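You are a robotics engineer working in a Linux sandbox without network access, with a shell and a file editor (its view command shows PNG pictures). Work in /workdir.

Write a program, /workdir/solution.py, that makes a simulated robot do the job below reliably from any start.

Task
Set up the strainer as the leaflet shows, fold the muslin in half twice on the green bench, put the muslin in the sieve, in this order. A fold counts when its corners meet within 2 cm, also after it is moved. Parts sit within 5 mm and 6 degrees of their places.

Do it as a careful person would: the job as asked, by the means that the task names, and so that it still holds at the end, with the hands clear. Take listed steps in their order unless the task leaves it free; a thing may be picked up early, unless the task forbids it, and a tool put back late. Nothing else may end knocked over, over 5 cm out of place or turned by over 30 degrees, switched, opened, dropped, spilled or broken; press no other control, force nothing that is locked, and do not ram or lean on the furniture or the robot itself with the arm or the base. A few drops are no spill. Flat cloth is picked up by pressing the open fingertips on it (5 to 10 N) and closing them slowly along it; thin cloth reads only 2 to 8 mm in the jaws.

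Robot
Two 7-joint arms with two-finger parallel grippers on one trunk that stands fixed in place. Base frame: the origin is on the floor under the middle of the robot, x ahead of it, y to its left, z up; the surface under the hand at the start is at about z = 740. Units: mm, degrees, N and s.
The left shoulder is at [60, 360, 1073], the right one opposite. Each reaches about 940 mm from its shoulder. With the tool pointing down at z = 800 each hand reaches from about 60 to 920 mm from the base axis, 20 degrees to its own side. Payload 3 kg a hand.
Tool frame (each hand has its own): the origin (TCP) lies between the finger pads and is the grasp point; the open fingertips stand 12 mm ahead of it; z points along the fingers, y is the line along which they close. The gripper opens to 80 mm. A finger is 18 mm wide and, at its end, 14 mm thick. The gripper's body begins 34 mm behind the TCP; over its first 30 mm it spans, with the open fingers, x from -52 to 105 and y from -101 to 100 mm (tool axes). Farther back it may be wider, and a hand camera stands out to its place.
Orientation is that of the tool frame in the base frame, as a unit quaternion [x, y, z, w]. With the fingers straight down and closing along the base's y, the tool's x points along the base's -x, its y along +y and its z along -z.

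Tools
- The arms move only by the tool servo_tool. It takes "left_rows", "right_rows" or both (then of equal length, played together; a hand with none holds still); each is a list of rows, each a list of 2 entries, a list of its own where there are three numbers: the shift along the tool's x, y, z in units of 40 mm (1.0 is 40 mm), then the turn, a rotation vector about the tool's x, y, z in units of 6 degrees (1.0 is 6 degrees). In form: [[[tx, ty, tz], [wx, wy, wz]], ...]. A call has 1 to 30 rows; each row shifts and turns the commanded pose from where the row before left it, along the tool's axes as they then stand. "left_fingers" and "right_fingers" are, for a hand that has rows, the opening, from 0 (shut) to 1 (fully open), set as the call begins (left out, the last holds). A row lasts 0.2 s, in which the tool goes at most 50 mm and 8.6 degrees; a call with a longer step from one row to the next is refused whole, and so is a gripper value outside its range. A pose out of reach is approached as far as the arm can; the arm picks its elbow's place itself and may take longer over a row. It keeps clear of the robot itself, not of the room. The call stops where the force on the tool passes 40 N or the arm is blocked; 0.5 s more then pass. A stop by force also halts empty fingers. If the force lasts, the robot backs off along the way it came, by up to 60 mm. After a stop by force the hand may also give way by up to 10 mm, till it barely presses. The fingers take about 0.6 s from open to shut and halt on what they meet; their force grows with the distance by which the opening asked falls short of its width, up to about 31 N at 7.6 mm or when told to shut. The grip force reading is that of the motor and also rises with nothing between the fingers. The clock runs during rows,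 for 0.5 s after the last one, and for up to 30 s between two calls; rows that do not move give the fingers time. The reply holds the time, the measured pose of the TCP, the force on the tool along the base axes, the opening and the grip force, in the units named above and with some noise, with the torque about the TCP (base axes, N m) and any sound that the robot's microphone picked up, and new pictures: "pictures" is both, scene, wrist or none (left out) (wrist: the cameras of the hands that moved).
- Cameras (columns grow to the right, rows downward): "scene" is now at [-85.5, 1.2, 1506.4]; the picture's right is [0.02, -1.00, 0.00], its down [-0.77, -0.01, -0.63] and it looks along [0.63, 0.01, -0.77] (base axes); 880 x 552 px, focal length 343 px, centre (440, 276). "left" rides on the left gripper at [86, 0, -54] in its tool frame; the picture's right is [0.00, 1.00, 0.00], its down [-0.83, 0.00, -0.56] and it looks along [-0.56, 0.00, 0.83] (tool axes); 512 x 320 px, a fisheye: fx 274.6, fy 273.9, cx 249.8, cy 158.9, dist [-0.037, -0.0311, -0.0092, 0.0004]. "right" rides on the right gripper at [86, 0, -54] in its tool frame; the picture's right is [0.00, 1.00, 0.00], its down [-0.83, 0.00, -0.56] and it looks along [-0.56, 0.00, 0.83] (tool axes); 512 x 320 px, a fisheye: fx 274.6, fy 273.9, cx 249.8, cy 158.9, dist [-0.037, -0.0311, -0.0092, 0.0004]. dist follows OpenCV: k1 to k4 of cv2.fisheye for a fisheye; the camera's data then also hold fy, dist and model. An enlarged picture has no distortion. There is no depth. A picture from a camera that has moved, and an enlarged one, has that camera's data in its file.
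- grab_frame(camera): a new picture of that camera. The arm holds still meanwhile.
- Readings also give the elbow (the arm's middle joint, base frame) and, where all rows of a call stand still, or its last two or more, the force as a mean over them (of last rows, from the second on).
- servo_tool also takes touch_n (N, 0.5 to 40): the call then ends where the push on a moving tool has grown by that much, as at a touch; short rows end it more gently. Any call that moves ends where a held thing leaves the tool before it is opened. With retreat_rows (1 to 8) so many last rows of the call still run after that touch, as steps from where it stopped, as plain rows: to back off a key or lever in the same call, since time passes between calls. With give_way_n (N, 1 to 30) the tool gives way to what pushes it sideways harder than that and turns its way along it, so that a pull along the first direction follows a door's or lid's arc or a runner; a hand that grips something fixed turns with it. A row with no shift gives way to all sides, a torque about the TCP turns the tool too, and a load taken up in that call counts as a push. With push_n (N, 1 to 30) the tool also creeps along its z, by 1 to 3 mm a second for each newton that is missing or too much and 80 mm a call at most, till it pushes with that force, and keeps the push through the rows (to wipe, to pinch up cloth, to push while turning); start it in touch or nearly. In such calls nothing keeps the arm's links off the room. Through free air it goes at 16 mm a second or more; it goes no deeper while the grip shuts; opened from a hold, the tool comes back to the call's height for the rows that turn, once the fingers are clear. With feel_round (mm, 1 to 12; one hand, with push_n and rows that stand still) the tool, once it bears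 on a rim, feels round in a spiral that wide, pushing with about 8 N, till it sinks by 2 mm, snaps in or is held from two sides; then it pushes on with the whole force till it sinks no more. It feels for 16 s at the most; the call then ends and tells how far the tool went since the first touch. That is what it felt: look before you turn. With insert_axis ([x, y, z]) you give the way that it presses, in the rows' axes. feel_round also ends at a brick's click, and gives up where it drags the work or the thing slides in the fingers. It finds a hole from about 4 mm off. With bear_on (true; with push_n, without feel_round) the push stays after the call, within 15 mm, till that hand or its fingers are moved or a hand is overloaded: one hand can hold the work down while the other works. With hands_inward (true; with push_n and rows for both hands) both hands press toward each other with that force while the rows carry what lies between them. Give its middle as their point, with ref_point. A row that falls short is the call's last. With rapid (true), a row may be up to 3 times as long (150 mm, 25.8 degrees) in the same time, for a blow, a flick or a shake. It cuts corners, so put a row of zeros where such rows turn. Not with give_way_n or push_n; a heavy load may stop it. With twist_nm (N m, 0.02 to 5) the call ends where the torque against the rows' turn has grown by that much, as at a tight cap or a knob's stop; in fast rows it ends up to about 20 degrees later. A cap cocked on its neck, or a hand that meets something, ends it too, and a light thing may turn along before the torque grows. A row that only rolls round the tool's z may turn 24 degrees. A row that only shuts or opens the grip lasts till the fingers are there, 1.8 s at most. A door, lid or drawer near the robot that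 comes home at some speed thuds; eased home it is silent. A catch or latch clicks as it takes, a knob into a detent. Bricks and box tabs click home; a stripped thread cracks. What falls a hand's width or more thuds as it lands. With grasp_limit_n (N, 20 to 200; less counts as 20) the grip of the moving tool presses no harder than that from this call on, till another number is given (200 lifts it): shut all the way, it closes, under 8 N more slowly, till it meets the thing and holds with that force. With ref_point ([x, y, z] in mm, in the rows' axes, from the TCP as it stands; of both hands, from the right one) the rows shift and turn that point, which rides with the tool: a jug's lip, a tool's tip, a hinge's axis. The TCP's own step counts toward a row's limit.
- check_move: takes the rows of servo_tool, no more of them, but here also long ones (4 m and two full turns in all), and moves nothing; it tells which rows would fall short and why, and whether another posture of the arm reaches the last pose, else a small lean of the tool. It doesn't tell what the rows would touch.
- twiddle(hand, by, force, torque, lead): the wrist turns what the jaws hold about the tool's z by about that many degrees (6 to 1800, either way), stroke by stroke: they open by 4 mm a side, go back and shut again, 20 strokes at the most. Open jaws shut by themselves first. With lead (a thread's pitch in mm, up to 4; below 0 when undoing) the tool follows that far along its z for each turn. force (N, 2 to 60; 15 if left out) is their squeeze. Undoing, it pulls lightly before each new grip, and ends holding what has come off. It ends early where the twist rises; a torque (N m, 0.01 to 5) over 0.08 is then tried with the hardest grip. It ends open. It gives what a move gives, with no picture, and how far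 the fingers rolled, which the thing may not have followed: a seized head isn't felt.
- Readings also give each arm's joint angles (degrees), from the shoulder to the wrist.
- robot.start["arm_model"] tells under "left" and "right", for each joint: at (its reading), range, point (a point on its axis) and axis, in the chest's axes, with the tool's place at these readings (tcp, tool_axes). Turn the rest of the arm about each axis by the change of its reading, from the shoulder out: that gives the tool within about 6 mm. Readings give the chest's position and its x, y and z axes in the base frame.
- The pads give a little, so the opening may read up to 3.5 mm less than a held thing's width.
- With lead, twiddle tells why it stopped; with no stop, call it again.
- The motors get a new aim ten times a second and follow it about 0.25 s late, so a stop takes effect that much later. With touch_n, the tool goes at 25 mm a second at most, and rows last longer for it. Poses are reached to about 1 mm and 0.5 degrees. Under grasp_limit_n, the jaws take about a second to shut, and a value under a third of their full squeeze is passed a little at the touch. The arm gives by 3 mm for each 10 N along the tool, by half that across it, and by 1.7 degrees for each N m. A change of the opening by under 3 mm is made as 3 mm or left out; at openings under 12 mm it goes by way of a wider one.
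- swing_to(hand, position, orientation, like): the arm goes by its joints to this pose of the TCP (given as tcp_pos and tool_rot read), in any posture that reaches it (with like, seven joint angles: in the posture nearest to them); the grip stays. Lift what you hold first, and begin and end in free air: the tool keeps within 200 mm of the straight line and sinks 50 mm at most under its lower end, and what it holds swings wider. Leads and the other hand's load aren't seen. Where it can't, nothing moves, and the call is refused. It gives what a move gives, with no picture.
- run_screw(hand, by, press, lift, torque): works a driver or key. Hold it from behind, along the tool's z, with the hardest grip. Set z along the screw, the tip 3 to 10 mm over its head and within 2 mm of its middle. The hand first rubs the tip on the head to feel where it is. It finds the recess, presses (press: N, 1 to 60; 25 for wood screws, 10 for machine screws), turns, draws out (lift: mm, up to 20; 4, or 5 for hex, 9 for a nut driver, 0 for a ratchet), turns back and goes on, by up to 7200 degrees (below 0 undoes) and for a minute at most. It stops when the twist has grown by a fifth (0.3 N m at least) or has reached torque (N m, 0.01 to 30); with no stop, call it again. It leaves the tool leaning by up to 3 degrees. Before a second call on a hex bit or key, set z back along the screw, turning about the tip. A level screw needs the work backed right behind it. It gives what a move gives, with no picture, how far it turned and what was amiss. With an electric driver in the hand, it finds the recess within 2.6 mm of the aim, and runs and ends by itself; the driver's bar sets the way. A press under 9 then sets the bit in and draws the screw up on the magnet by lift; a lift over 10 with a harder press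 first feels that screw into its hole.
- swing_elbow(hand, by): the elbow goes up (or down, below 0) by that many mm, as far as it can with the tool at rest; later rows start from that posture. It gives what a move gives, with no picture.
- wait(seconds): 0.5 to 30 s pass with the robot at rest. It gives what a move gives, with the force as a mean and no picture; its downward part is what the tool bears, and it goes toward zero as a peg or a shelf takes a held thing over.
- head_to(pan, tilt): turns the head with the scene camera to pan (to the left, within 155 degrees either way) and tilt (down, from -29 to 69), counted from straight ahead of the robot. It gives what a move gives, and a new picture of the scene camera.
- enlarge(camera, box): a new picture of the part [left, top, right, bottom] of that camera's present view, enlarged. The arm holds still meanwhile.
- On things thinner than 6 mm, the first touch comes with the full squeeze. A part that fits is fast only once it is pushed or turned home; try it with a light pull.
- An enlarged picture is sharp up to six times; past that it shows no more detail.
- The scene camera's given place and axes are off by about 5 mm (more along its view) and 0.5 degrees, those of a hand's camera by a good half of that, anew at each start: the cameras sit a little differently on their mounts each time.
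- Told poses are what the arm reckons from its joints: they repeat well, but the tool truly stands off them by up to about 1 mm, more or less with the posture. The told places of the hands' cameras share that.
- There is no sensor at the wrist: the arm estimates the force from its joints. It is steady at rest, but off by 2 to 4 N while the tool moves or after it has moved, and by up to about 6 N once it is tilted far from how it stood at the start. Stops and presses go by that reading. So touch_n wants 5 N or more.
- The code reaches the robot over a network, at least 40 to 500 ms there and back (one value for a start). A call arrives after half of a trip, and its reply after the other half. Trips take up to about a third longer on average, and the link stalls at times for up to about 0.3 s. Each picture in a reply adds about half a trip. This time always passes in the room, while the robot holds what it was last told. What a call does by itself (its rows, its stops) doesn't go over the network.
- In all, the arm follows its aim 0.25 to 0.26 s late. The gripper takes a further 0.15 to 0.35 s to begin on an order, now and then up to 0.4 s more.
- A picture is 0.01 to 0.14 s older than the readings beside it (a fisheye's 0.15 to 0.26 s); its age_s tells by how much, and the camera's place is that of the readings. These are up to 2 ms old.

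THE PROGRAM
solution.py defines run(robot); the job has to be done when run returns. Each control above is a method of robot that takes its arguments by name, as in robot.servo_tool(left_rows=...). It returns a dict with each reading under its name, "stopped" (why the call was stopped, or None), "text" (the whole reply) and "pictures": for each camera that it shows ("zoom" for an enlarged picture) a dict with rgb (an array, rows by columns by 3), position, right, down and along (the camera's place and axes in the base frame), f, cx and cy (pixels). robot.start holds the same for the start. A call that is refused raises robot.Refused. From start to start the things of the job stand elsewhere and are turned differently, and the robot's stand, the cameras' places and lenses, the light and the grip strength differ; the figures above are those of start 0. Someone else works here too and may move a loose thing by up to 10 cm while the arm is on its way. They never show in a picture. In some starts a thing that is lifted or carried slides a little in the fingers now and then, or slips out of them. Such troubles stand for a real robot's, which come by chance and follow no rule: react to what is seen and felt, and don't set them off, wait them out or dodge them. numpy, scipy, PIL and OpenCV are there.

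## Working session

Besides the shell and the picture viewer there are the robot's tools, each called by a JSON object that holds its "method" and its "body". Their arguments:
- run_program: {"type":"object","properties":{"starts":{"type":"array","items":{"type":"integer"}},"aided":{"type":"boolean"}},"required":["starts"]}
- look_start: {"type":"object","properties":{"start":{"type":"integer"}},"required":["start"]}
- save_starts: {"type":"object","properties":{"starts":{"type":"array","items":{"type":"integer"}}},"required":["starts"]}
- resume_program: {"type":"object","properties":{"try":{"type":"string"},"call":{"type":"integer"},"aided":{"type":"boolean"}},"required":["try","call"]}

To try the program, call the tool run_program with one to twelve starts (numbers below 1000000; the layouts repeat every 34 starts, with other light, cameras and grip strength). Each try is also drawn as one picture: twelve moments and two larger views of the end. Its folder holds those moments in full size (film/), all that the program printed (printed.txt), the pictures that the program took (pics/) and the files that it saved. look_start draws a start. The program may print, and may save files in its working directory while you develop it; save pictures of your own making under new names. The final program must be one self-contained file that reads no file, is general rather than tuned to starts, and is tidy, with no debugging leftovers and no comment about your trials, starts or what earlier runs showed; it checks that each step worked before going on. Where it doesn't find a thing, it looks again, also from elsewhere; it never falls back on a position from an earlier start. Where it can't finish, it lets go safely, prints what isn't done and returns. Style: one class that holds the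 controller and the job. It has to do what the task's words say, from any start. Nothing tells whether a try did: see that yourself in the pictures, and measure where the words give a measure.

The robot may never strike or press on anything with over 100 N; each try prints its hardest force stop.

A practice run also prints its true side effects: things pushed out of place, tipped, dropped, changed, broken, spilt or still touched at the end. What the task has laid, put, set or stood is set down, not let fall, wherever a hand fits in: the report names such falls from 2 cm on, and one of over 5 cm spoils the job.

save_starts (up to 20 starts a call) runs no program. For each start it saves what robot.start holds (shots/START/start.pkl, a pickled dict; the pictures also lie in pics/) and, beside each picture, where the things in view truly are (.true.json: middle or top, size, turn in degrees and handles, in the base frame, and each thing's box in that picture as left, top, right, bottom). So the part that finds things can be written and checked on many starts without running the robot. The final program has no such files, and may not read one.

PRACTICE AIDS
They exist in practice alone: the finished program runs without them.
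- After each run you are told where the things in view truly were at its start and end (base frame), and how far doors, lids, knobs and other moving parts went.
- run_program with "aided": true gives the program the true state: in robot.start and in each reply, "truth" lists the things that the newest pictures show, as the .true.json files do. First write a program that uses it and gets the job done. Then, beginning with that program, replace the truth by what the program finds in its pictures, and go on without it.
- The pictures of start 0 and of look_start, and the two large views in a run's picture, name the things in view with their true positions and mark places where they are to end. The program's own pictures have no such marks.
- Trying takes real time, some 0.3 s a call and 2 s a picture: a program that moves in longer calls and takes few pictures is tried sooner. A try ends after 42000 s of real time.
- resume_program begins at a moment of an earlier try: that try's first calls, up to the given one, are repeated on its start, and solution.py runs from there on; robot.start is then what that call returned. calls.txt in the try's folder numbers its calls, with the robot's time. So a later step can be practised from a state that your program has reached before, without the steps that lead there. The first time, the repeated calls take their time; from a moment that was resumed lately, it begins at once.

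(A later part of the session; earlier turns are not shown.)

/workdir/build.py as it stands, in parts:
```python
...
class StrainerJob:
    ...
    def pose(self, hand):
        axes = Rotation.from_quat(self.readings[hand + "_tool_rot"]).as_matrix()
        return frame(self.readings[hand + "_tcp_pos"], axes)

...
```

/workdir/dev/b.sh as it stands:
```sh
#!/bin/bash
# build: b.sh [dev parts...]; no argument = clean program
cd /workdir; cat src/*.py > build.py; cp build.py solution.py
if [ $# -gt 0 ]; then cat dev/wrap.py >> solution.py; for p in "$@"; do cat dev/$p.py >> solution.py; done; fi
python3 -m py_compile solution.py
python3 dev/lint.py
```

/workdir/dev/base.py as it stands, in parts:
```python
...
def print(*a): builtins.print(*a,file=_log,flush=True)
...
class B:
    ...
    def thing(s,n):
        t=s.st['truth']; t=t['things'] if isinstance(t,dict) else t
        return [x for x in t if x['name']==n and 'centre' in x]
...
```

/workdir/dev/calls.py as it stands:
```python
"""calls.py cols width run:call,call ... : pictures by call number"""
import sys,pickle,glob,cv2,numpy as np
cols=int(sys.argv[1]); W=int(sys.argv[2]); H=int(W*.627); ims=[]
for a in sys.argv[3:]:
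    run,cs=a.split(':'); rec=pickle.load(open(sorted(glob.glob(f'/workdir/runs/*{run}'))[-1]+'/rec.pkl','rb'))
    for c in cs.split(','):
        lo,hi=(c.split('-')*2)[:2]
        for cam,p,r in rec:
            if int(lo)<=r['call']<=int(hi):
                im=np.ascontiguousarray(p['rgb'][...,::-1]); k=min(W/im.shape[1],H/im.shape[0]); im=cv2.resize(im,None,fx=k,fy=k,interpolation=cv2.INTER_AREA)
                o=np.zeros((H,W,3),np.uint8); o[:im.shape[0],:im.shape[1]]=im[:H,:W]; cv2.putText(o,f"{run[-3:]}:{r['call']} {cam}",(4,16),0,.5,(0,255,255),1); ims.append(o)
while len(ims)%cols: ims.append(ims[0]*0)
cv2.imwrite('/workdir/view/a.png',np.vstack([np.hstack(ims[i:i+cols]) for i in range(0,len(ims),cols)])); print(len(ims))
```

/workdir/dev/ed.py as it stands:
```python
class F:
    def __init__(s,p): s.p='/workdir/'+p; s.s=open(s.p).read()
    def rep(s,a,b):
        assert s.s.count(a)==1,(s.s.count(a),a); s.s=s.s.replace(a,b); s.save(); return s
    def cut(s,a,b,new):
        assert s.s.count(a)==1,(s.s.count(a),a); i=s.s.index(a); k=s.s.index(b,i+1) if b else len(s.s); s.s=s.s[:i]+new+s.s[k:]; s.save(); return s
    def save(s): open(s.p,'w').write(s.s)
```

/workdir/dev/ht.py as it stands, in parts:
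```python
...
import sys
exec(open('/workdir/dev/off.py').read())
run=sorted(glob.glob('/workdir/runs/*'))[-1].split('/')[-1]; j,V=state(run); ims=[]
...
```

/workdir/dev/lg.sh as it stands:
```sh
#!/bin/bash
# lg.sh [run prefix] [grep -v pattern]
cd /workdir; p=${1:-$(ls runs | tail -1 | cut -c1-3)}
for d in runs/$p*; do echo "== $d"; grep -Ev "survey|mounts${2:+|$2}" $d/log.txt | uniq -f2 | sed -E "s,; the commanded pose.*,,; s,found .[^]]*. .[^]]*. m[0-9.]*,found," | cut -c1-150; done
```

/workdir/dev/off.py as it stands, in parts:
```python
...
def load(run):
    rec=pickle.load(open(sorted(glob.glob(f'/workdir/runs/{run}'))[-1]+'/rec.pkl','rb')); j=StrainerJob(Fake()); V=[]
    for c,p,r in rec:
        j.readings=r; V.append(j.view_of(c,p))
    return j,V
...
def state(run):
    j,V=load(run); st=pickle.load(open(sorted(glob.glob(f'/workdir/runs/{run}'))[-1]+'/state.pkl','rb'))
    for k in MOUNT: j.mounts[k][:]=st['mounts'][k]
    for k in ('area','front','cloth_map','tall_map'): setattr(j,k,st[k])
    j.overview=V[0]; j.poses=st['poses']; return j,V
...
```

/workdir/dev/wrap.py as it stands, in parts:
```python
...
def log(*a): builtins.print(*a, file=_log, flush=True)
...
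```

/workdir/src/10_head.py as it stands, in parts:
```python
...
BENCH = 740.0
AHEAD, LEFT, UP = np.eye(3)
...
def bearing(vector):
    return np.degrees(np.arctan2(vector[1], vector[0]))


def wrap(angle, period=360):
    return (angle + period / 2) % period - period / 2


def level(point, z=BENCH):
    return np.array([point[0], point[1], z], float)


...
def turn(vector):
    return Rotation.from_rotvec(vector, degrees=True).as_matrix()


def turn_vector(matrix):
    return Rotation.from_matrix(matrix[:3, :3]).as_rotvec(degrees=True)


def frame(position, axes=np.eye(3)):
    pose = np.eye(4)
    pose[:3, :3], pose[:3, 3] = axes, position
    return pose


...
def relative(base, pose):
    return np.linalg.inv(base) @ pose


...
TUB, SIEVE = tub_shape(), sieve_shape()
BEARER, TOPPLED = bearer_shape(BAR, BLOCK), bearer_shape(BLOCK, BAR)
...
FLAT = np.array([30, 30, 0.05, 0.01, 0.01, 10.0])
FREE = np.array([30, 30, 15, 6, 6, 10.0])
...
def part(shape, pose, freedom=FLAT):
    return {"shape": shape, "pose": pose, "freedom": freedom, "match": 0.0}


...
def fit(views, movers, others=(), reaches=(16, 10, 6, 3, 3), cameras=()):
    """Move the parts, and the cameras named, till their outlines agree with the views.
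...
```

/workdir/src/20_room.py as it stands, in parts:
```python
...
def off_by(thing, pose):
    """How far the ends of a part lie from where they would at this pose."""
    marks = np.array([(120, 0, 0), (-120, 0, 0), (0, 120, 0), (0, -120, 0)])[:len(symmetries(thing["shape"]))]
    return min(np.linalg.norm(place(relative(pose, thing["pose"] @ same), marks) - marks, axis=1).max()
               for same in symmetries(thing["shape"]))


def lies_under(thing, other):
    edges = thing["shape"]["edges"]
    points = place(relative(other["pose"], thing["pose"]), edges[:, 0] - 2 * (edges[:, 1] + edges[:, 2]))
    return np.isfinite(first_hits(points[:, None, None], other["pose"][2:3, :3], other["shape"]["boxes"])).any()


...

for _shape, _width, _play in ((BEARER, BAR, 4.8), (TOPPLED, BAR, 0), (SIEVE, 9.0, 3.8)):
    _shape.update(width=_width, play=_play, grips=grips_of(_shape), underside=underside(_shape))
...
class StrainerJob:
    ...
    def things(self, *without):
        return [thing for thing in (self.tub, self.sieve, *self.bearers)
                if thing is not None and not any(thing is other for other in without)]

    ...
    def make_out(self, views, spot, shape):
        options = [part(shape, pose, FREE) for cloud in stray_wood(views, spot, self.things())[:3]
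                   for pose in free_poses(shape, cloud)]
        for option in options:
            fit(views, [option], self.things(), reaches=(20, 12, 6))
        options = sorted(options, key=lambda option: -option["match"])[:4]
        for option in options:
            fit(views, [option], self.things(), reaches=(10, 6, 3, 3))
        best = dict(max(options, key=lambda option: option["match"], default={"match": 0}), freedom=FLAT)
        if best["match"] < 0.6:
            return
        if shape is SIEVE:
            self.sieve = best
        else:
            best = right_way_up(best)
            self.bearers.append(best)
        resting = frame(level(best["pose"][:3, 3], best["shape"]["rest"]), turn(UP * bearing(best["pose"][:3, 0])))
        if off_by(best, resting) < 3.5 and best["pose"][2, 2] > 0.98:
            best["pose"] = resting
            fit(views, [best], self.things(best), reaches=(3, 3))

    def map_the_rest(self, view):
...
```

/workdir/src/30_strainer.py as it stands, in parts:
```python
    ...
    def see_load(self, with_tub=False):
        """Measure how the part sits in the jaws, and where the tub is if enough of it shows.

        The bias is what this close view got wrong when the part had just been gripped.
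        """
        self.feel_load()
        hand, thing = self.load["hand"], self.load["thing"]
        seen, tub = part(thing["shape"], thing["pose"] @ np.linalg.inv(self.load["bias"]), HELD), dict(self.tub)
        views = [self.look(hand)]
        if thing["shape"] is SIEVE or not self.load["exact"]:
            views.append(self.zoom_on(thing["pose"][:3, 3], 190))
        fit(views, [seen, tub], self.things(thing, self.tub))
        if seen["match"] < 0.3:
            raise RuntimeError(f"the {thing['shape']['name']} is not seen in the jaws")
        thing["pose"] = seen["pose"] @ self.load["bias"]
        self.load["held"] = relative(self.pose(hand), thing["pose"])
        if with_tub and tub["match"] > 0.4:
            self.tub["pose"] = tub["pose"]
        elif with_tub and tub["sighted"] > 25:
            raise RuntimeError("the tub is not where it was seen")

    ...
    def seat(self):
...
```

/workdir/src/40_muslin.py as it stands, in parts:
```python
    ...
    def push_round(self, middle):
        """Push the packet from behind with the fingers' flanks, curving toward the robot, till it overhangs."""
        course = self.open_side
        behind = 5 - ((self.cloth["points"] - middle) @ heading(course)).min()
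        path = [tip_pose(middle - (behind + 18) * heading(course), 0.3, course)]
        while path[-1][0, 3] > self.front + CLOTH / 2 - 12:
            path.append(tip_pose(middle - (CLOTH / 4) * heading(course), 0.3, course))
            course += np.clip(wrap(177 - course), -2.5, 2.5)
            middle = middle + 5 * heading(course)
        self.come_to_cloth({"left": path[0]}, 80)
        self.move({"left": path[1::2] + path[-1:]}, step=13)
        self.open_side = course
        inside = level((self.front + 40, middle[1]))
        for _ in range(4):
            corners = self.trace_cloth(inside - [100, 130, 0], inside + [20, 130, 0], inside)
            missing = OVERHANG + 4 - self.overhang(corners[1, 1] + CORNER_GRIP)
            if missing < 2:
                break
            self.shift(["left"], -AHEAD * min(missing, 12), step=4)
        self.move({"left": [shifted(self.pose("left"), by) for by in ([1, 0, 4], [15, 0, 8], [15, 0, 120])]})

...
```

{"method": "run_program", "body": {"starts": [219,220,221,222,224,226], "aided": true}}

```text
start 219: the program ran to its end; ended at 461 s after 241 calls; force stops 0; side effects: none; picture: runs/090_start219/film.png
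truly, at the start (base frame, mm): straining tub middle [671.0, -527.0, 777.0], turned -173.0 degrees; wooden bearer middle [359.0, 232.0, 759.0], turned 73.0 degrees; wooden bearer middle [317.0, -89.0, 759.0], turned -85.0 degrees; wooden bearer middle [412.0, -539.0, 759.0], turned 56.0 degrees; sieve middle [624.0, 290.0, 758.0], turned -140.0 degrees; muslin middle [517.0, -147.0, 750.0], its own corners [[367.0, -52.0, 741.0], [424.0, -287.0, 741.0], [634.0, -243.0, 741.0], [609.0, 2.0, 741.0]], 57% lying open; green bench top [620.0, -150.0, 740.0], turned -90.0 degrees; sieve top [624.0, 290.0, 744.0], turned -140.0 degrees
truly, at the end (base frame, mm): straining tub middle [670.0, -526.0, 777.0], turned -173.0 degrees; wooden bearer middle [661.0, -452.0, 814.0], turned 7.0 degrees; wooden bearer middle [678.0, -600.0, 814.0], turned -173.0 degrees; wooden bearer middle [669.0, -526.0, 814.0], turned 7.0 degrees; sieve middle [672.0, -527.0, 841.0], turned 97.0 degrees; muslin middle [695.0, -524.0, 831.0], its own corners [[777.0, -593.0, 828.0], [771.0, -597.0, 828.0], [770.0, -596.0, 829.0], [765.0, -593.0, 830.0]], 27% lying open; green bench top [620.0, -150.0, 740.0], turned -90.0 degrees; sieve top [672.0, -527.0, 827.0], turned -173.0 degrees

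start 220: the program ran to its end; ended at 509 s after 246 calls; force stops 0; side effects: none; picture: runs/090_start220/film.png
truly, at the start (base frame, mm): straining tub middle [567.0, -339.0, 777.0], turned -53.0 degrees; wooden bearer middle [409.0, 399.0, 759.0], turned 109.0 degrees; wooden bearer middle [365.0, 7.0, 759.0], turned -98.0 degrees; wooden bearer middle [351.0, -391.0, 759.0], turned -91.0 degrees; sieve middle [674.0, 382.0, 758.0], turned -118.0 degrees; muslin middle [567.0, 3.0, 750.0], its own corners [[417.0, 98.0, 741.0], [474.0, -137.0, 741.0], [684.0, -93.0, 741.0], [659.0, 152.0, 741.0]], 57% lying open; green bench top [670.0, 0.0, 740.0], turned -90.0 degrees; sieve top [674.0, 382.0, 744.0], turned -118.0 degrees; leaflet middle [880.0, -14.0, 873.0], turned -86.0 degrees
truly, at the end (base frame, mm): straining tub middle [567.0, -339.0, 777.0], turned -53.0 degrees; wooden bearer middle [508.0, -384.0, 814.0], turned 127.0 degrees; wooden bearer middle [567.0, -339.0, 814.0], turned 127.0 degrees; wooden bearer middle [627.0, -293.0, 814.0], turned 127.0 degrees; sieve middle [567.0, -339.0, 841.0], turned -53.0 degrees; muslin middle [556.0, -356.0, 831.0], its own corners [[530.0, -455.0, 831.0], [538.0, -458.0, 830.0], [535.0, -461.0, 829.0], [533.0, -459.0, 828.0]], 28% lying open; green bench top [670.0, 0.0, 740.0], turned -90.0 degrees; sieve top [567.0, -339.0, 827.0], turned -53.0 degrees

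start 221: the program ran to its end; ended at 488 s after 251 calls; force stops 0; side effects: none; picture: runs/090_start221/film.png
truly, at the start (base frame, mm): straining tub middle [714.0, -378.0, 777.0], turned 173.0 degrees; wooden bearer middle [467.0, 350.0, 759.0], turned -103.0 degrees; wooden bearer middle [484.0, 15.0, 759.0], turned 92.0 degrees; wooden bearer middle [539.0, -359.0, 759.0], turned -83.0 degrees; sieve middle [693.0, 363.0, 758.0], turned 57.0 degrees; muslin middle [667.0, -47.0, 750.0], its own corners [[517.0, 48.0, 741.0], [574.0, -186.0, 741.0], [784.0, -143.0, 741.0], [759.0, 102.0, 741.0]], 57% lying open; green bench top [770.0, -50.0, 740.0], turned -90.0 degrees; sieve top [693.0, 363.0, 744.0], turned 57.0 degrees
truly, at the end (base frame, mm): straining tub middle [713.0, -379.0, 777.0], turned 173.0 degrees; wooden bearer middle [714.0, -379.0, 814.0], turned 173.0 degrees; wooden bearer middle [704.0, -453.0, 814.0], turned -7.0 degrees; wooden bearer middle [723.0, -305.0, 814.0], turned -7.0 degrees; sieve middle [717.0, -381.0, 841.0], turned -7.0 degrees; muslin middle [717.0, -401.0, 831.0], its own corners [[770.0, -490.0, 830.0], [776.0, -486.0, 829.0], [775.0, -490.0, 828.0], [774.0, -491.0, 828.0]], 27% lying open; green bench top [770.0, -50.0, 740.0], turned -90.0 degrees; sieve top [717.0, -381.0, 827.0], turned 173.0 degrees

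start 222: the program ran to its end; ended at 508 s after 263 calls; force stops 1, the hardest at 40 N; side effects: none; picture: runs/090_start222/film.png
truly, at the start (base frame, mm): straining tub middle [586.0, -374.0, 777.0], turned 108.0 degrees; wooden bearer middle [333.0, -21.0, 759.0], turned -90.0 degrees; wooden bearer middle [391.0, -56.0, 759.0], turned -89.0 degrees; wooden bearer middle [363.0, -387.0, 759.0], turned -83.0 degrees; sieve middle [597.0, 410.0, 758.0], turned -31.0 degrees; muslin middle [567.0, -47.0, 750.0], its own corners [[417.0, 48.0, 741.0], [474.0, -187.0, 741.0], [684.0, -143.0, 741.0], [659.0, 102.0, 741.0]], 57% lying open; green bench top [670.0, -50.0, 740.0], turned -90.0 degrees; sieve top [597.0, 410.0, 744.0], turned -31.0 degrees; leaflet middle [876.0, -16.0, 873.0], turned -92.0 degrees
truly, at the end (base frame, mm): straining tub middle [588.0, -375.0, 777.0], turned 107.0 degrees; wooden bearer middle [660.0, -354.0, 814.0], turned -73.0 degrees; wooden bearer middle [587.0, -375.0, 814.0], turned -73.0 degrees; wooden bearer middle [516.0, -397.0, 814.0], turned 107.0 degrees; sieve middle [588.0, -377.0, 841.0], turned -73.0 degrees; muslin middle [579.0, -399.0, 832.0], its own corners [[519.0, -475.0, 830.0], [522.0, -481.0, 830.0], [514.0, -482.0, 829.0], [514.0, -479.0, 828.0]], 27% lying open; green bench top [670.0, -50.0, 740.0], turned -90.0 degrees; sieve top [588.0, -377.0, 827.0], turned 107.0 degrees

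start 224: the program ran to its end; ended at 476 s after 260 calls; force stops 0; side effects: none; picture: runs/090_start224/film.png
truly, at the start (base frame, mm): straining tub middle [716.0, -581.0, 777.0], turned 74.0 degrees; wooden bearer middle [539.0, 191.0, 759.0], turned 107.0 degrees; wooden bearer middle [543.0, -153.0, 759.0], turned 90.0 degrees; wooden bearer middle [518.0, -460.0, 759.0], turned -93.0 degrees; sieve middle [778.0, 217.0, 758.0], turned -154.0 degrees; muslin middle [717.0, -147.0, 750.0], its own corners [[567.0, -52.0, 741.0], [624.0, -286.0, 741.0], [834.0, -243.0, 741.0], [809.0, 2.0, 741.0]], 57% lying open; green bench top [820.0, -150.0, 740.0], turned -90.0 degrees; sieve top [778.0, 217.0, 744.0], turned -154.0 degrees
truly, at the end (base frame, mm): straining tub middle [715.0, -581.0, 777.0], turned 74.0 degrees; wooden bearer middle [644.0, -559.0, 814.0], turned 74.0 degrees; wooden bearer middle [787.0, -603.0, 814.0], turned 73.0 degrees; wooden bearer middle [715.0, -582.0, 814.0], turned 74.0 degrees; sieve middle [717.0, -583.0, 841.0], turned 163.0 degrees; muslin middle [742.0, -584.0, 832.0], its own corners [[829.0, -534.0, 832.0], [833.0, -535.0, 831.0], [837.0, -533.0, 831.0], [836.0, -541.0, 828.0]], 28% lying open; green bench top [820.0, -150.0, 740.0], turned -90.0 degrees; sieve top [717.0, -583.0, 827.0], turned 73.0 degrees

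start 226: the program ran to its end; ended at 416 s after 211 calls; force stops 0; side effects: none; picture: runs/090_start226/film.png
truly, at the start (base frame, mm): straining tub middle [737.0, -374.0, 777.0], turned 97.0 degrees; wooden bearer middle [375.0, 400.0, 759.0], turned 87.0 degrees; wooden bearer middle [389.0, 16.0, 759.0], turned -89.0 degrees; wooden bearer middle [397.0, -392.0, 759.0], turned -105.0 degrees; sieve middle [567.0, 302.0, 758.0], turned 12.0 degrees; muslin middle [585.0, -29.0, 741.0], its own corners [[398.0, 86.0, 770.0], [467.0, -223.0, 741.0], [780.0, -142.0, 741.0], [692.0, 169.0, 741.0]], 100% lying open; green bench top [670.0, 0.0, 740.0], turned -90.0 degrees; sieve top [567.0, 302.0, 744.0], turned 12.0 degrees; leaflet middle [858.0, 16.0, 873.0], turned -82.0 degrees
truly, at the end (base frame, mm): straining tub middle [737.0, -374.0, 777.0], turned 97.0 degrees; wooden bearer middle [737.0, -374.0, 814.0], turned 97.0 degrees; wooden bearer middle [663.0, -384.0, 814.0], turned -83.0 degrees; wooden bearer middle [811.0, -366.0, 814.0], turned -83.0 degrees; sieve middle [737.0, -373.0, 841.0], turned 8.0 degrees; muslin middle [761.0, -371.0, 830.0], its own corners [[845.0, -441.0, 828.0], [842.0, -444.0, 828.0], [842.0, -443.0, 829.0], [832.0, -437.0, 830.0]], 27% lying open; green bench top [670.0, 0.0, 740.0], turned -90.0 degrees; sieve top [737.0, -373.0, 827.0], turned 98.0 degrees
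```

```bash
cd /workdir && dev/lg.sh "" " take |  rub 2.0|STOP| a0.[5-9][0-9] m[1-9][0-9]|front|END|held|jaws .[24]\.[0-9]\]|overhang 2"
```

```text
== runs/090_start219
[158 268s] cloth [[281,190],[286,-122],[599,-114],[596,200]] a0.93 m9 s11 T [[283,194,1],[284,-120,1],[601,-116,1],[602,201,1]]
[167 290s]   jaws [2.3, 2.3]
[176 322s] cloth [[256,112],[238,-43],[556,-43],[568,114]] a0.48 m14 s8 T [[239,-42,-6],[240,-42,-5],[557,-42,5],[559,-40,1]]
[198 366s] cloth [[440,122],[408,-35],[560,-44],[580,110]] a0.24 m14 s11 T [[562,-41,3],[566,-42,2],[562,-44,2],[562,-43,1]]
[209 389s] cloth [[236,25],[233,-125],[389,-138],[406,13]] a0.25 m7 s8 T [[238,-124,-5],[239,-129,-5],[238,-126,-6],[239,-126,-7]]
[224 415s]   jaws [5.8] [-194. -180. 1172.]
[225 419s]   jaws [3.2] [-131. -150. 1235.]
[228 428s]   jaws [3.2]
[237 453s] inspect 11
[240 460s] PRINT The job is done.
== runs/090_start220
[169 314s] cloth [[335,264],[330,-51],[646,-57],[652,260]] a0.95 m6 s9 T [[333,265,1],[332,-54,1],[649,-56,1],[652,265,1]]
[178 338s]   jaws [2.6, 2.2]
[187 364s] cloth [[306,178],[288,22],[604,19],[620,178]] a0.49 m12 s9 T [[285,26,-9],[289,22,-5],[606,19,4],[603,24,1]]
[206 406s] cloth [[488,184],[454,28],[609,16],[630,172]] a0.24 m14 s10 T [[607,17,3],[612,20,3],[611,16,2],[608,21,1]]
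[218 433s] cloth [[285,90],[280,-61],[440,-76],[459,76]] a0.26 m8 s8 T [[282,-58,-3],[285,-64,-2],[283,-64,-5],[287,-61,-5]]
[230 457s]   jaws [5.4]
[231 462s]   jaws [3.3]
[242 497s] inspect 7
[245 507s] PRINT The job is done.
== runs/090_start221
[175 302s] cloth [[435,197],[432,-118],[747,-121],[752,196]] a0.95 m6 s10 T [[433,198,1],[434,-121,1],[752,-121,1],[753,200,1]]
[184 323s]   jaws [2.2, 2.2]
[192 346s] cloth [[408,112],[387,-43],[705,-43],[720,114]] a0.48 m15 s8 T [[388,-40,-9],[391,-44,-6],[708,-43,3],[705,-41,1]]
[211 392s] cloth [[587,121],[557,-35],[706,-47],[728,109]] a0.24 m14 s12 T [[709,-42,4],[711,-42,3],[711,-46,2],[708,-44,1]]
[223 421s] cloth [[388,24],[381,-126],[538,-140],[561,10]] a0.26 m8 s9 T [[386,-127,-3],[388,-131,-3],[385,-131,-5],[387,-128,-6]]
[236 449s]   jaws [3.3]
[238 453s]   jaws [3.2]
[248 482s] inspect 12
[250 487s] PRINT The job is done.
== runs/090_start222
[169 286s] EXTRA right hand out of reach, approached as far as the arm can row 1
[178 303s] cloth [[334,206],[329,-108],[644,-116],[652,202]] a0.95 m6 s9 T [[332,207,1],[331,-111,1],[648,-115,1],[653,206,1]]
[187 325s]   jaws [2.3, 2.3]
[196 352s] cloth [[308,122],[290,-34],[606,-36],[626,122]] a0.48 m12 s8 T [[288,-29,-8],[291,-35,-6],[608,-36,3],[607,-30,1]]
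[215 396s] cloth [[486,128],[457,-25],[610,-40],[643,118]] a0.25 m10 s9 T [[611,-31,4],[615,-32,3],[613,-40,2],[611,-34,1]]
[219 406s] PRINT Setback: stopped in row 6 (left hand): the force on the tool passed its limit at 40 N (the readings are from after the stop)
[223 412s] cloth [[488,125],[449,-26],[599,-54],[638,102]] a0.25 m10 s8 T [[601,-45,4],[606,-45,3],[603,-53,2],[602,-46,1]]
[234 434s] cloth [[297,42],[282,-110],[440,-134],[468,21]] a0.26 m7 s7 T [[291,-109,3],[291,-114,2],[283,-112,1],[290,-110,-1]]
[247 463s]   jaws [3.0] [ -53. -151. 1297.]
[250 472s]   jaws [3.0]
[259 497s] inspect 13
[262 507s] PRINT The job is done.
== runs/090_start224
[173 285s] cloth [[481,192],[484,-118],[798,-112],[796,202]] a0.93 m9 s11 T [[482,196,1],[482,-118,1],[799,-115,1],[801,203,1]]
[184 306s] cloth [[484,196],[481,-116],[796,-128],[800,190]] a0.94 m9 s9 T [[482,197,1],[482,-119,1],[801,-127,1],[801,194,1]]
[193 325s]   jaws [2.3, 2.3]
[202 349s] cloth [[462,36],[442,-120],[758,-120],[766,38]] a0.48 m16 s16 T [[435,-115,-7],[441,-120,-2],[761,-120,2],[754,-118,1]]
[221 389s] cloth [[638,40],[614,-114],[763,-126],[787,30]] a0.24 m12 s11 T [[766,-116,4],[768,-116,3],[767,-125,2],[760,-121,1]]
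[232 413s] cloth [[440,-55],[430,-206],[590,-218],[614,-68]] a0.27 m9 s12 T [[442,-207,1],[443,-210,0],[435,-210,-5],[438,-203,-5]]
[244 435s]   jaws [3.9]
[245 440s]   jaws [3.2]
[248 449s]   jaws [3.0]
[257 471s] inspect 13
[259 475s] PRINT The job is done.
== runs/090_start226
[36 61s]   seated [-2.  -0.4 -2.3] [ 0.1 -0.  -1.6] m0.84
[124 208s] cloth [[378,83],[465,-223],[776,-140],[687,167]] a0.98 m4 s11 T [[380,86,1],[467,-223,1],[780,-142,1],[692,169,1]]
[135 232s] cloth [[327,194],[324,-118],[639,-132],[646,188]] a0.96 m8 s10 T [[325,195,1],[327,-121,1],[644,-132,1],[649,192,1]]
[144 252s]   jaws [2.2, 2.2]
[153 276s] cloth [[302,114],[292,-42],[605,-46],[620,113]] a0.49 m10 s14 T [[283,-35,-7],[291,-41,-1],[610,-44,2],[604,-41,1]]
[172 321s] cloth [[482,115],[462,-42],[611,-46],[620,110]] a0.23 m15 s13 T [[615,-44,3],[616,-43,2],[614,-45,2],[609,-41,1]]
[183 345s] cloth [[288,11],[281,-140],[438,-151],[456,-4]] a0.25 m8 s9 T [[286,-142,-3],[287,-144,-4],[286,-142,-6],[289,-137,-5]]
[196 376s]   jaws [3.0] [ -61. -165. 1305.]
[198 382s]   jaws [3.3]
[207 407s] inspect 7
[210 415s] PRINT The job is done.
```

```bash
cd /workdir && python3 dev/calls.py 4 320 090_start222:215-226; cat > /tmp/a.py <<'E'
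exec(open('/workdir/dev/off.py').read())
import os
for d in sorted(glob.glob('/workdir/runs/090*')):
    rec=pickle.load(open(d+'/rec.pkl','rb')); st=pickle.load(open(d+'/state.pkl','rb')); T=rec[-1][2]['truth']
    t=[x for x in T if x['name']=='straining tub'][0]; s=[x for x in T if x['name']=='sieve' and 'centre' in x][0]
    print(d[-3:],t['centre'],s['centre'],'true',np.subtract(s['centre'],t['centre'])[:2],round(wrap(s['yaw']-t['yaw'],90),1),'est',st['poses'][0][:3,3],(st['poses'][1]-st['poses'][0])[:3,3])
E
python3 /tmp/a.py; diff <(grep -A14 "def push_round" dev/src_bak2/40_muslin.py) <(grep -A14 "def push_round" src/40_muslin.py)
```

```text
8
219 [670.0, -526.0, 777.0] [672.0, -527.0, 841.0] true [ 2. -1.] 0.0 est [ 669.69 -526.95  739.9 ] [-0.01 -0.01 83.  ]
220 [567.0, -339.0, 777.0] [567.0, -339.0, 841.0] true [0. 0.] 0.0 est [ 567.1  -340.07  739.96] [ 0.   -0.01 83.  ]
221 [713.0, -379.0, 777.0] [717.0, -381.0, 841.0] true [ 4. -2.] 0.0 est [ 712.87 -380.2   739.87] [ 0.  0. 83.]
222 [588.0, -375.0, 777.0] [588.0, -377.0, 841.0] true [ 0. -2.] 0.0 est [ 588.05 -376.71  739.99] [-0.   -0.01 83.  ]
224 [715.0, -581.0, 777.0] [717.0, -583.0, 841.0] true [ 2. -2.] -1.0 est [ 715.98 -582.78  739.88] [ 0.01 -0.01 83.  ]
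226 [737.0, -374.0, 777.0] [737.0, -373.0, 841.0] true [0. 1.] 1.0 est [ 735.24 -375.19  739.85] [ 0.   -0.01 83.  ]
```

View /workdir/view/a.png

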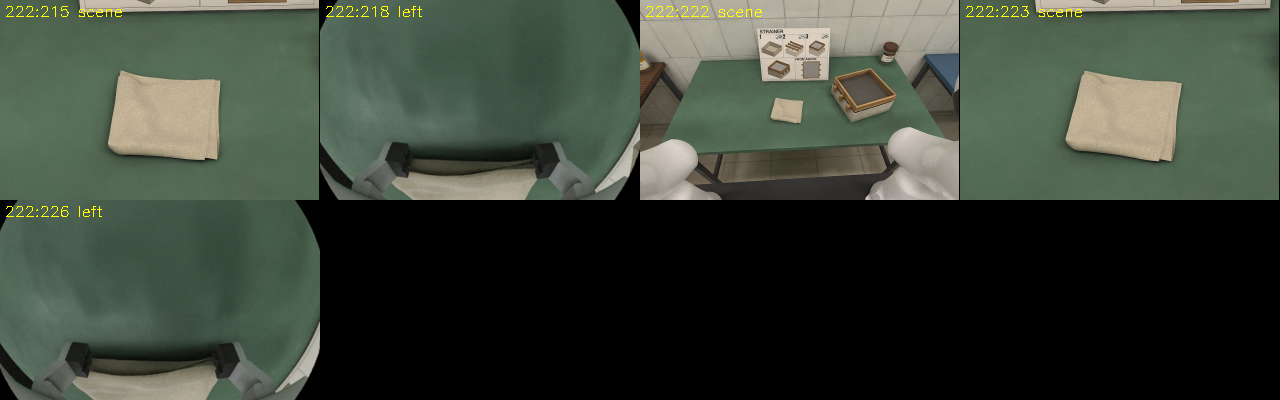

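```bash
cd /workdir && sed -i 's/path\[1::2\] + path\[-1:\]/path[::2] + path[-1:]/' src/40_muslin.py; cat > dev/sv.py <<'E'
exec(open('/workdir/dev/off.py').read())
import os,re
for d in sorted(glob.glob('/workdir/runs/'+sys.argv[1]+'*')):
    rec=pickle.load(open(d+'/rec.pkl','rb')); j,V=state(os.path.basename(d)); P=j.poses
    c=int(re.findall(r'\[(\d+) \d+s\] take . sieve',open(d+'/log.txt').read())[-1]); f=int(re.findall(r'\[(\d+) \d+s\] front',open(d+'/log.txt').read())[-1]); o=[];idx=[]
    for i,(cam,p,r) in enumerate(rec):
        if c+9<r['call']<f:
            T=r['truth']; t=[x for x in T if x['name']=='straining tub']; s=[x for x in T if x['name']=='sieve' and 'centre' in x]; idx.append(i)
            if t and s and cam!='scene': o.append(f"{r['call']}:{np.subtract(s[0]['centre'],t[0]['centre']).astype(int)-[0,0,64]}{r['right_opening']:.0f}")
    tub=part(TUB,P[0]); s=part(SIEVE,P[1],FREE); B=[part(BEARER,p) for p in P[2:]]
    fit([V[i] for i in idx[-4:-1]],[s,tub],B)
    print(d[-3:],*o,'\n    est',(s['pose']-tub['pose'])[:3,3],turn_vector(relative(P[1],s['pose'])),round(s['match'],2),round(tub['match'],2))
E
python3 dev/sv.py 090; grep -A8 "take r sieve" runs/090_start221/log.txt | cut -c1-100
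```

```text
219 103:[-1 -2 46]9 110:[ 2 -1  0]9 115:[ 3 -2  1]9 120:[ 2 -1  1]9 124:[ 2 -1  0]23 126:[ 2 -1  0]23 
    est [ 1.34 -0.17 83.71] [ 0.12 -0.1  -0.07] 0.99 0.98
220 125:[-1  1 45]9 131:[0 0 0]9 135:[0 0 0]23 137:[0 0 0]23 
    est [-0.29 -0.06 82.68] [-0.07  0.08  0.14] 0.97 0.96
221 123:[-1 -2 44]9 128:[ 2 -2  1]9 133:[ 3 -2  0]9 138:[ 3 -2  0]9 142:[ 4 -2  0]23 144:[ 4 -2  0]23 
    est [ 2.03 -0.76 83.89] [ 0.03 -0.02  0.03] 0.98 0.97
222 135:[-1 -2 44]9 139:[ 0 -2  0]9 143:[ 0 -2  0]23 145:[ 0 -2  0]23 
    est [-0.49 -0.62 83.43] [-0.    0.03 -0.04] 0.92 0.96
224 117:[ 2  0 44]9 123:[ 2 -1  1]9 127:[2 1 1]9 133:[ 2 -2  0]9 137:[ 2 -2  0]23 139:[ 2 -2  0]23 
    est [ 1.39 -1.01 83.18] [ 0.06 -0.04 -0.4 ] 0.92 0.97
226 101:[-2  1 47]9 107:[-1  1  1]9 111:[0 1 0]23 113:[0 1 0]23 
    est [-0.13  1.52 82.23] [ 0.13 -0.24  0.38] 0.94 0.98
[112 190s] take r sieve 611 271 740 g 0 0 
[147 243s] survey [ 713 -380  740]0.98 [ 713 -380  823]0.97 [ 722 -306  814]0.94 [ 703 -455  814]0.9
[151 255s] front 410.0 396.0
[153 260s] survey [ 713 -380  740]0.97 [ 713 -380  823]0.97 [ 722 -306  814]0.94 [ 703 -455  814]0.9
[154 260s] cloth [[514,44],[573,-186],[790,-145],[754,100]] a0.53 m61 s19 T [[517,48,1],[574,-186,1]
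[163 283s] survey [ 713 -380  740]0.97 [ 713 -380  823]0.97 [ 722 -306  814]0.94 [ 703 -455  814]0.9
[164 283s] cloth [[421,190],[444,-122],[757,-112],[740,197]] a0.95 m11 s14 T [[423,195,1],[443,-123,
[174 302s] survey [ 713 -380  740]0.98 [ 713 -380  823]0.97 [ 722 -306  814]0.94 [ 703 -455  814]0.9
[175 302s] cloth [[435,197],[432,-118],[747,-121],[752,196]] a0.95 m6 s10 T [[433,198,1],[434,-121,1
```

```bash
cd /workdir && cat > /tmp/a.py <<'E'
exec(open('/workdir/dev/off.py').read())
for run,calls in (('090_start221',(118,119,123,128,133,138)),('090_start219',(98,99,103,110,115,120)),('090_start224',(112,113,117,123,127,133))):
    rec=pickle.load(open('/workdir/runs/'+run+'/rec.pkl','rb')); j,V=state(run); P=j.poses; B=[part(BEARER,p) for p in P[2:]]
    for i,(cam,p,r) in enumerate(rec):
        if r['call'] in calls[2:] and cam=='right':
            j.readings=r; tool=j.pose('right'); T=r['truth']; t=[x for x in T if x['name']=='straining tub'][0]; s=[x for x in T if x['name']=='sieve' and 'centre' in x][0]
            S=frame(np.array(s['centre'])-UP*18,P[1][:3,:3]); q=part(SIEVE,S,FREE); tub=part(TUB,P[0]); fit(V[i:i+2],[q,tub],B)
            print(r['call'],tool[:3,3],tool[:3,2]*57,r['right_ft_force'],'T',s['centre'],t['centre'][:2],'est',q['pose'][:3,3].round(1),q['pose'][:2,2]*57,tub['pose'][:2,3].round(1),'held',relative(tool,q['pose'])[:3,3].round(1))
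E
python3 /tmp/a.py
```

```text
123 [ 725.9 -268.3  889. ] [  0.46  -0.03 -57.  ] [-1.8, 1.2, -1.6] T [712.0, -381.0, 885.0] [713.0, -379.0] est [ 708.7 -380.2  869.1] [-0.41 -0.37] [ 712.8 -380.3] held [   2.9 -113.2   19.9]
128 [ 730.7 -268.8  844.5] [ -0.25  -0.33 -57.  ] [0.8, 1.6, 0.1] T [715.0, -381.0, 842.0] [713.0, -379.0] est [ 712.  -380.3  825.2] [0.31 0.12] [ 712.9 -380.3] held [   3.4 -112.8   20. ]
133 [ 730.7 -268.   844.3] [  0.09  -0.35 -57.  ] [-1.1, 1.2, -1.4] T [716.0, -381.0, 841.0] [713.0, -379.0] est [ 713.  -379.9  825.2] [0.12 0.05] [ 712.9 -380.3] held [   3.3 -113.1   19.8]
138 [ 730.9 -268.1  844.3] [  0.21  -0.36 -57.  ] [0.7, -0.1, -2.5] T [716.0, -381.0, 841.0] [713.0, -379.0] est [ 713.  -380.2  825.1] [0.18 0.09] [ 712.9 -380.3] held [   3.6 -113.3   19.8]
103 [ 655.4 -414.8  890.3] [  0.21   0.35 -57.  ] [-0.8, -0.5, -2.1] T [669.0, -528.0, 887.0] [670.0, -526.0] est [ 666.4 -526.7  870.1] [-0.26 -0.93] [ 669.7 -527. ] held [   2.1 -112.6   19.6]
110 [ 659.  -414.4  843.7] [  0.03  -0.46 -57.  ] [-0.8, -2.7, -0.7] T [672.0, -527.0, 841.0] [670.0, -526.0] est [ 670.1 -526.7  825. ] [-0.07 -0.17] [ 669.8 -527.1] held [   2.  -112.7   19.6]
115 [ 659.4 -414.8  843.5] [  0.05  -0.91 -56.99] [-1.0, -0.7, -0.9] T [673.0, -528.0, 842.0] [670.0, -526.0] est [ 670.6 -527.4  825.5] [-0.06  0.33] [ 669.8 -527. ] held [   1.9 -112.8   19.8]
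120 [ 659.3 -414.2  843.8] [  0.26  -0.56 -57.  ] [0.1, -1.8, -0.9] T [672.0, -527.0, 842.0] [670.0, -526.0] est [ 670.  -526.5  825.4] [-0.27  0.05] [ 669.8 -527.1] held [   2.4 -112.6   19.6]
117 [ 607.9 -550.8  888.2] [  0.18   0.14 -57.  ] [3.1, 1.1, -2.6] T [717.0, -581.0, 885.0] [715.0, -581.0] est [ 716.5 -581.3  867.5] [ 0.16 -0.29] [ 715.9 -582.7] held [  -1.3 -112.8   21. ]
123 [ 607.3 -551.7  844.4] [  0.8   -0.12 -56.99] [0.6, 1.9, -1.5] T [717.0, -582.0, 842.0] [715.0, -581.0] est [ 716.  -583.2  824.3] [-0.33 -0.08] [ 715.9 -582.8] held [  -1.3 -112.8   21.6]
127 [ 607.4 -550.5  844. ] [  0.77  -0.28 -56.99] [1.5, -0.3, 1.8] T [717.0, -580.0, 842.0] [715.0, -581.0] est [ 716.3 -581.5  824.1] [-0.38  0.11] [ 715.9 -582.7] held [  -1.3 -112.9   21.5]
133 [ 607.6 -551.8  844. ] [  0.55  -0.16 -57.  ] [1.7, 0.3, 2.1] T [717.0, -583.0, 841.0] [715.0, -581.0] est [ 715.8 -583.5  823.7] [-0.14 -0.  ] [ 715.8 -582.8] held [  -1.3 -112.6   21.4]
```

```bash
cd /workdir && cat > /tmp/a.py <<'E'
exec(open('/workdir/dev/off.py').read())
import os,re
for d in sorted(glob.glob('/workdir/runs/0[6-9]*')):
    if not os.path.exists(d+'/rec.pkl'): continue
    L=open(d+'/log.txt').read()
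    try: c=int(re.findall(r'\[(\d+) \d+s\] take . sieve',L)[-1]); f=int(re.findall(r'\[(\d+) \d+s\] front',L)[-1])
    except: continue
    rec=pickle.load(open(d+'/rec.pkl','rb'))
    if not rec[-1][2].get('truth'): continue
    j,V=state(os.path.basename(d)); P=j.poses; B=[part(BEARER,p) for p in P[2:]]
    idx=[i for i,(cam,p,r) in enumerate(rec) if c+9<r['call']<f]
    i=[i for i in idx if rec[i][0]!='scene' and rec[i][2][rec[i][0]+'_opening']<12][-1]
    o=[]
    for k,vs in ((i,V[i+1:i+2]),(i,V[i:i+2]),(idx[-2],V[idx[-2]:idx[-1]]),(idx[-2],V[i+2:idx[-1]])):
        T=rec[k][2]['truth']; t=[x for x in T if x['name']=='straining tub'][0]; s=[x for x in T if x['name']=='sieve' and 'centre' in x][0]
        q=part(SIEVE,P[1]); tub=part(TUB,P[0]); fit(vs,[q,tub],B,reaches=(8,4,3)); o.append(((q['pose']-tub['pose'])[:2,3]-np.subtract(s['centre'],t['centre'])[:2]).round(1))
    print(d[-3:],np.subtract(s['centre'],t['centre'])[:2],*o)
E
python3 /tmp/a.py
```

```text
170 [ 2. -1.] [0.3 0. ] [-0.   0.5] [-0.8  0.4] [-0.7  0.3]
171 [ 1. -1.] [-1.3  1.2] [-1.   1.3] [-1.2  1.3] [-1.1  1.4]
171 [ 1. -1.] [-0.6  0.4] [-0.5  0.4] [-0.5  0.7] [-0.4  0.7]
173 [ 3. -1.] [0.6 1.1] [0.3 1.4] [-0.3  0.5] [-0.2  0.5]
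174 [-1.  2.] [ 5.5 -4.8] [ 1.7 -5.2] [-1.4  0. ] [-0.8  0. ]
175 [1. 0.] [-2.   1.2] [-1.2  0.9] [-1.9  1.2] [-1.5  1.1]
179 [0. 1.] [-0.  -0.7] [ 0.  -0.6] [-1.5  0.2] [-1.3  0.2]
190 [0. 1.] [-0.7  0.1] [-0.  -0.2] [-0.6  0.3] [0.1 0.1]
176 [-1. -2.] [4.1 4.2] [0.7 1.6] [-0.2 -0.1] [ 0. -0.]
177 [0. 0.] [ 0.2 -0.1] [0.5 0.1] [-0.5  0.3] [-0.3  0.3]
178 [ 2. -1.] [-0.1 -0.1] [-0.1 -0. ] [-0.5  0.3] [-0.4  0.4]
182 [ 1. -1.] [-1.2  0.3] [-1.2  0.3] [-1.3  0.3] [-1.1  0.3]
183 [1. 0.] [-0.6  0.1] [-0.3  0. ] [-0.6  0. ] [-0.2 -0. ]
191 [ 0. -1.] [0.3 0.7] [0.5 0.7] [-0.4  0.9] [-0.1  0.9]
219 [ 2. -1.] [ 0.1 -0.4] [-0.3  0.8] [-0.2  0.3] [-0.1  0.5]
220 [0. 0.] [-0.7  0.2] [-0.6  0.3] [-0.6  0.1] [-0.6  0.1]
221 [ 4. -2.] [-0.3  0.5] [-0.2  0.9] [-1.3  0.7] [-1.1  0.8]
222 [ 0. -2.] [0.2 0.7] [0.2 0.7] [0.  1.2] [-0.2  1.3]
224 [ 2. -2.] [-1.1  0.7] [-1.6  1.1] [-0.5  0.7] [-0.4  0.9]
226 [0. 1.] [ 0.5 -0. ] [ 0.7 -0. ] [-0.6  0.8] [-0.6  0.8]
```

```bash
cd /workdir && cat > /tmp/e.py <<'E'
exec(open('/workdir/dev/ed.py').read())
F('src/20_room.py').rep('''        resting = frame(level(best["pose"][:3, 3], best["shape"]["rest"]), turn(UP * bearing(best["pose"][:3, 0])))
        if off_by(best, resting) < 3.5 and best["pose"][2, 2] > 0.98:
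            best["pose"] = resting
            fit(views, [best], self.things(best), reaches=(3, 3))
''','''        rest_at(best["shape"]["rest"], views, best, self.things(best))
''').rep('''def lies_under(''','''def rest_at(z, views, thing, others):
    """Fit a part that all but lies level at this height again, as resting there."""
    resting = frame(level(thing["pose"][:3, 3], z), turn(UP * bearing(thing["pose"][:3, 0])))
    if off_by(thing, resting) < 4.5 and thing["pose"][2, 2] > 0.98:
        thing.update(pose=resting, freedom=FLAT)
        fit(views, [thing], others, reaches=(6, 3, 3))


def lies_under(''').rep('(SIEVE, 9.0, 3.8)','(SIEVE, 9.0, 3.4)')
F('src/30_strainer.py').rep('''        thing["pose"] = seen["pose"] @ self.load["bias"]
''','''        if with_tub and thing["shape"] is SIEVE:
            rest_at(BENCH + self.load["seat"][2, 3], views, seen, self.things(thing))
        thing["pose"] = seen["pose"] @ self.load["bias"]
''').rep('''        thing["pose"] = seen["pose"]
        if seen["match"] > 0.55 and''','''        rest_at(BENCH + seat[2, 3], views, seen, self.things(thing))
        thing["pose"] = seen["pose"]
        if seen["match"] > 0.55 and''')
E
python3 /tmp/e.py; dev/b.sh full
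cat > dev/sum.sh <<'E'
#!/bin/bash
/workdir/dev/lg.sh "$1" " take |  rub 2.0|STOP| a0.[5-9][0-9] m|front|END|held|jaws .[345]\.[0-9]\]|jaws .2.[0-4](, 2.[0-6])?\]|overhang 2|inspect .$|inspect 1.$|is done" | sed -E 's/cloth \S+/cloth/'
E
chmod +x dev/sum.sh
```

```text
(no output)
```

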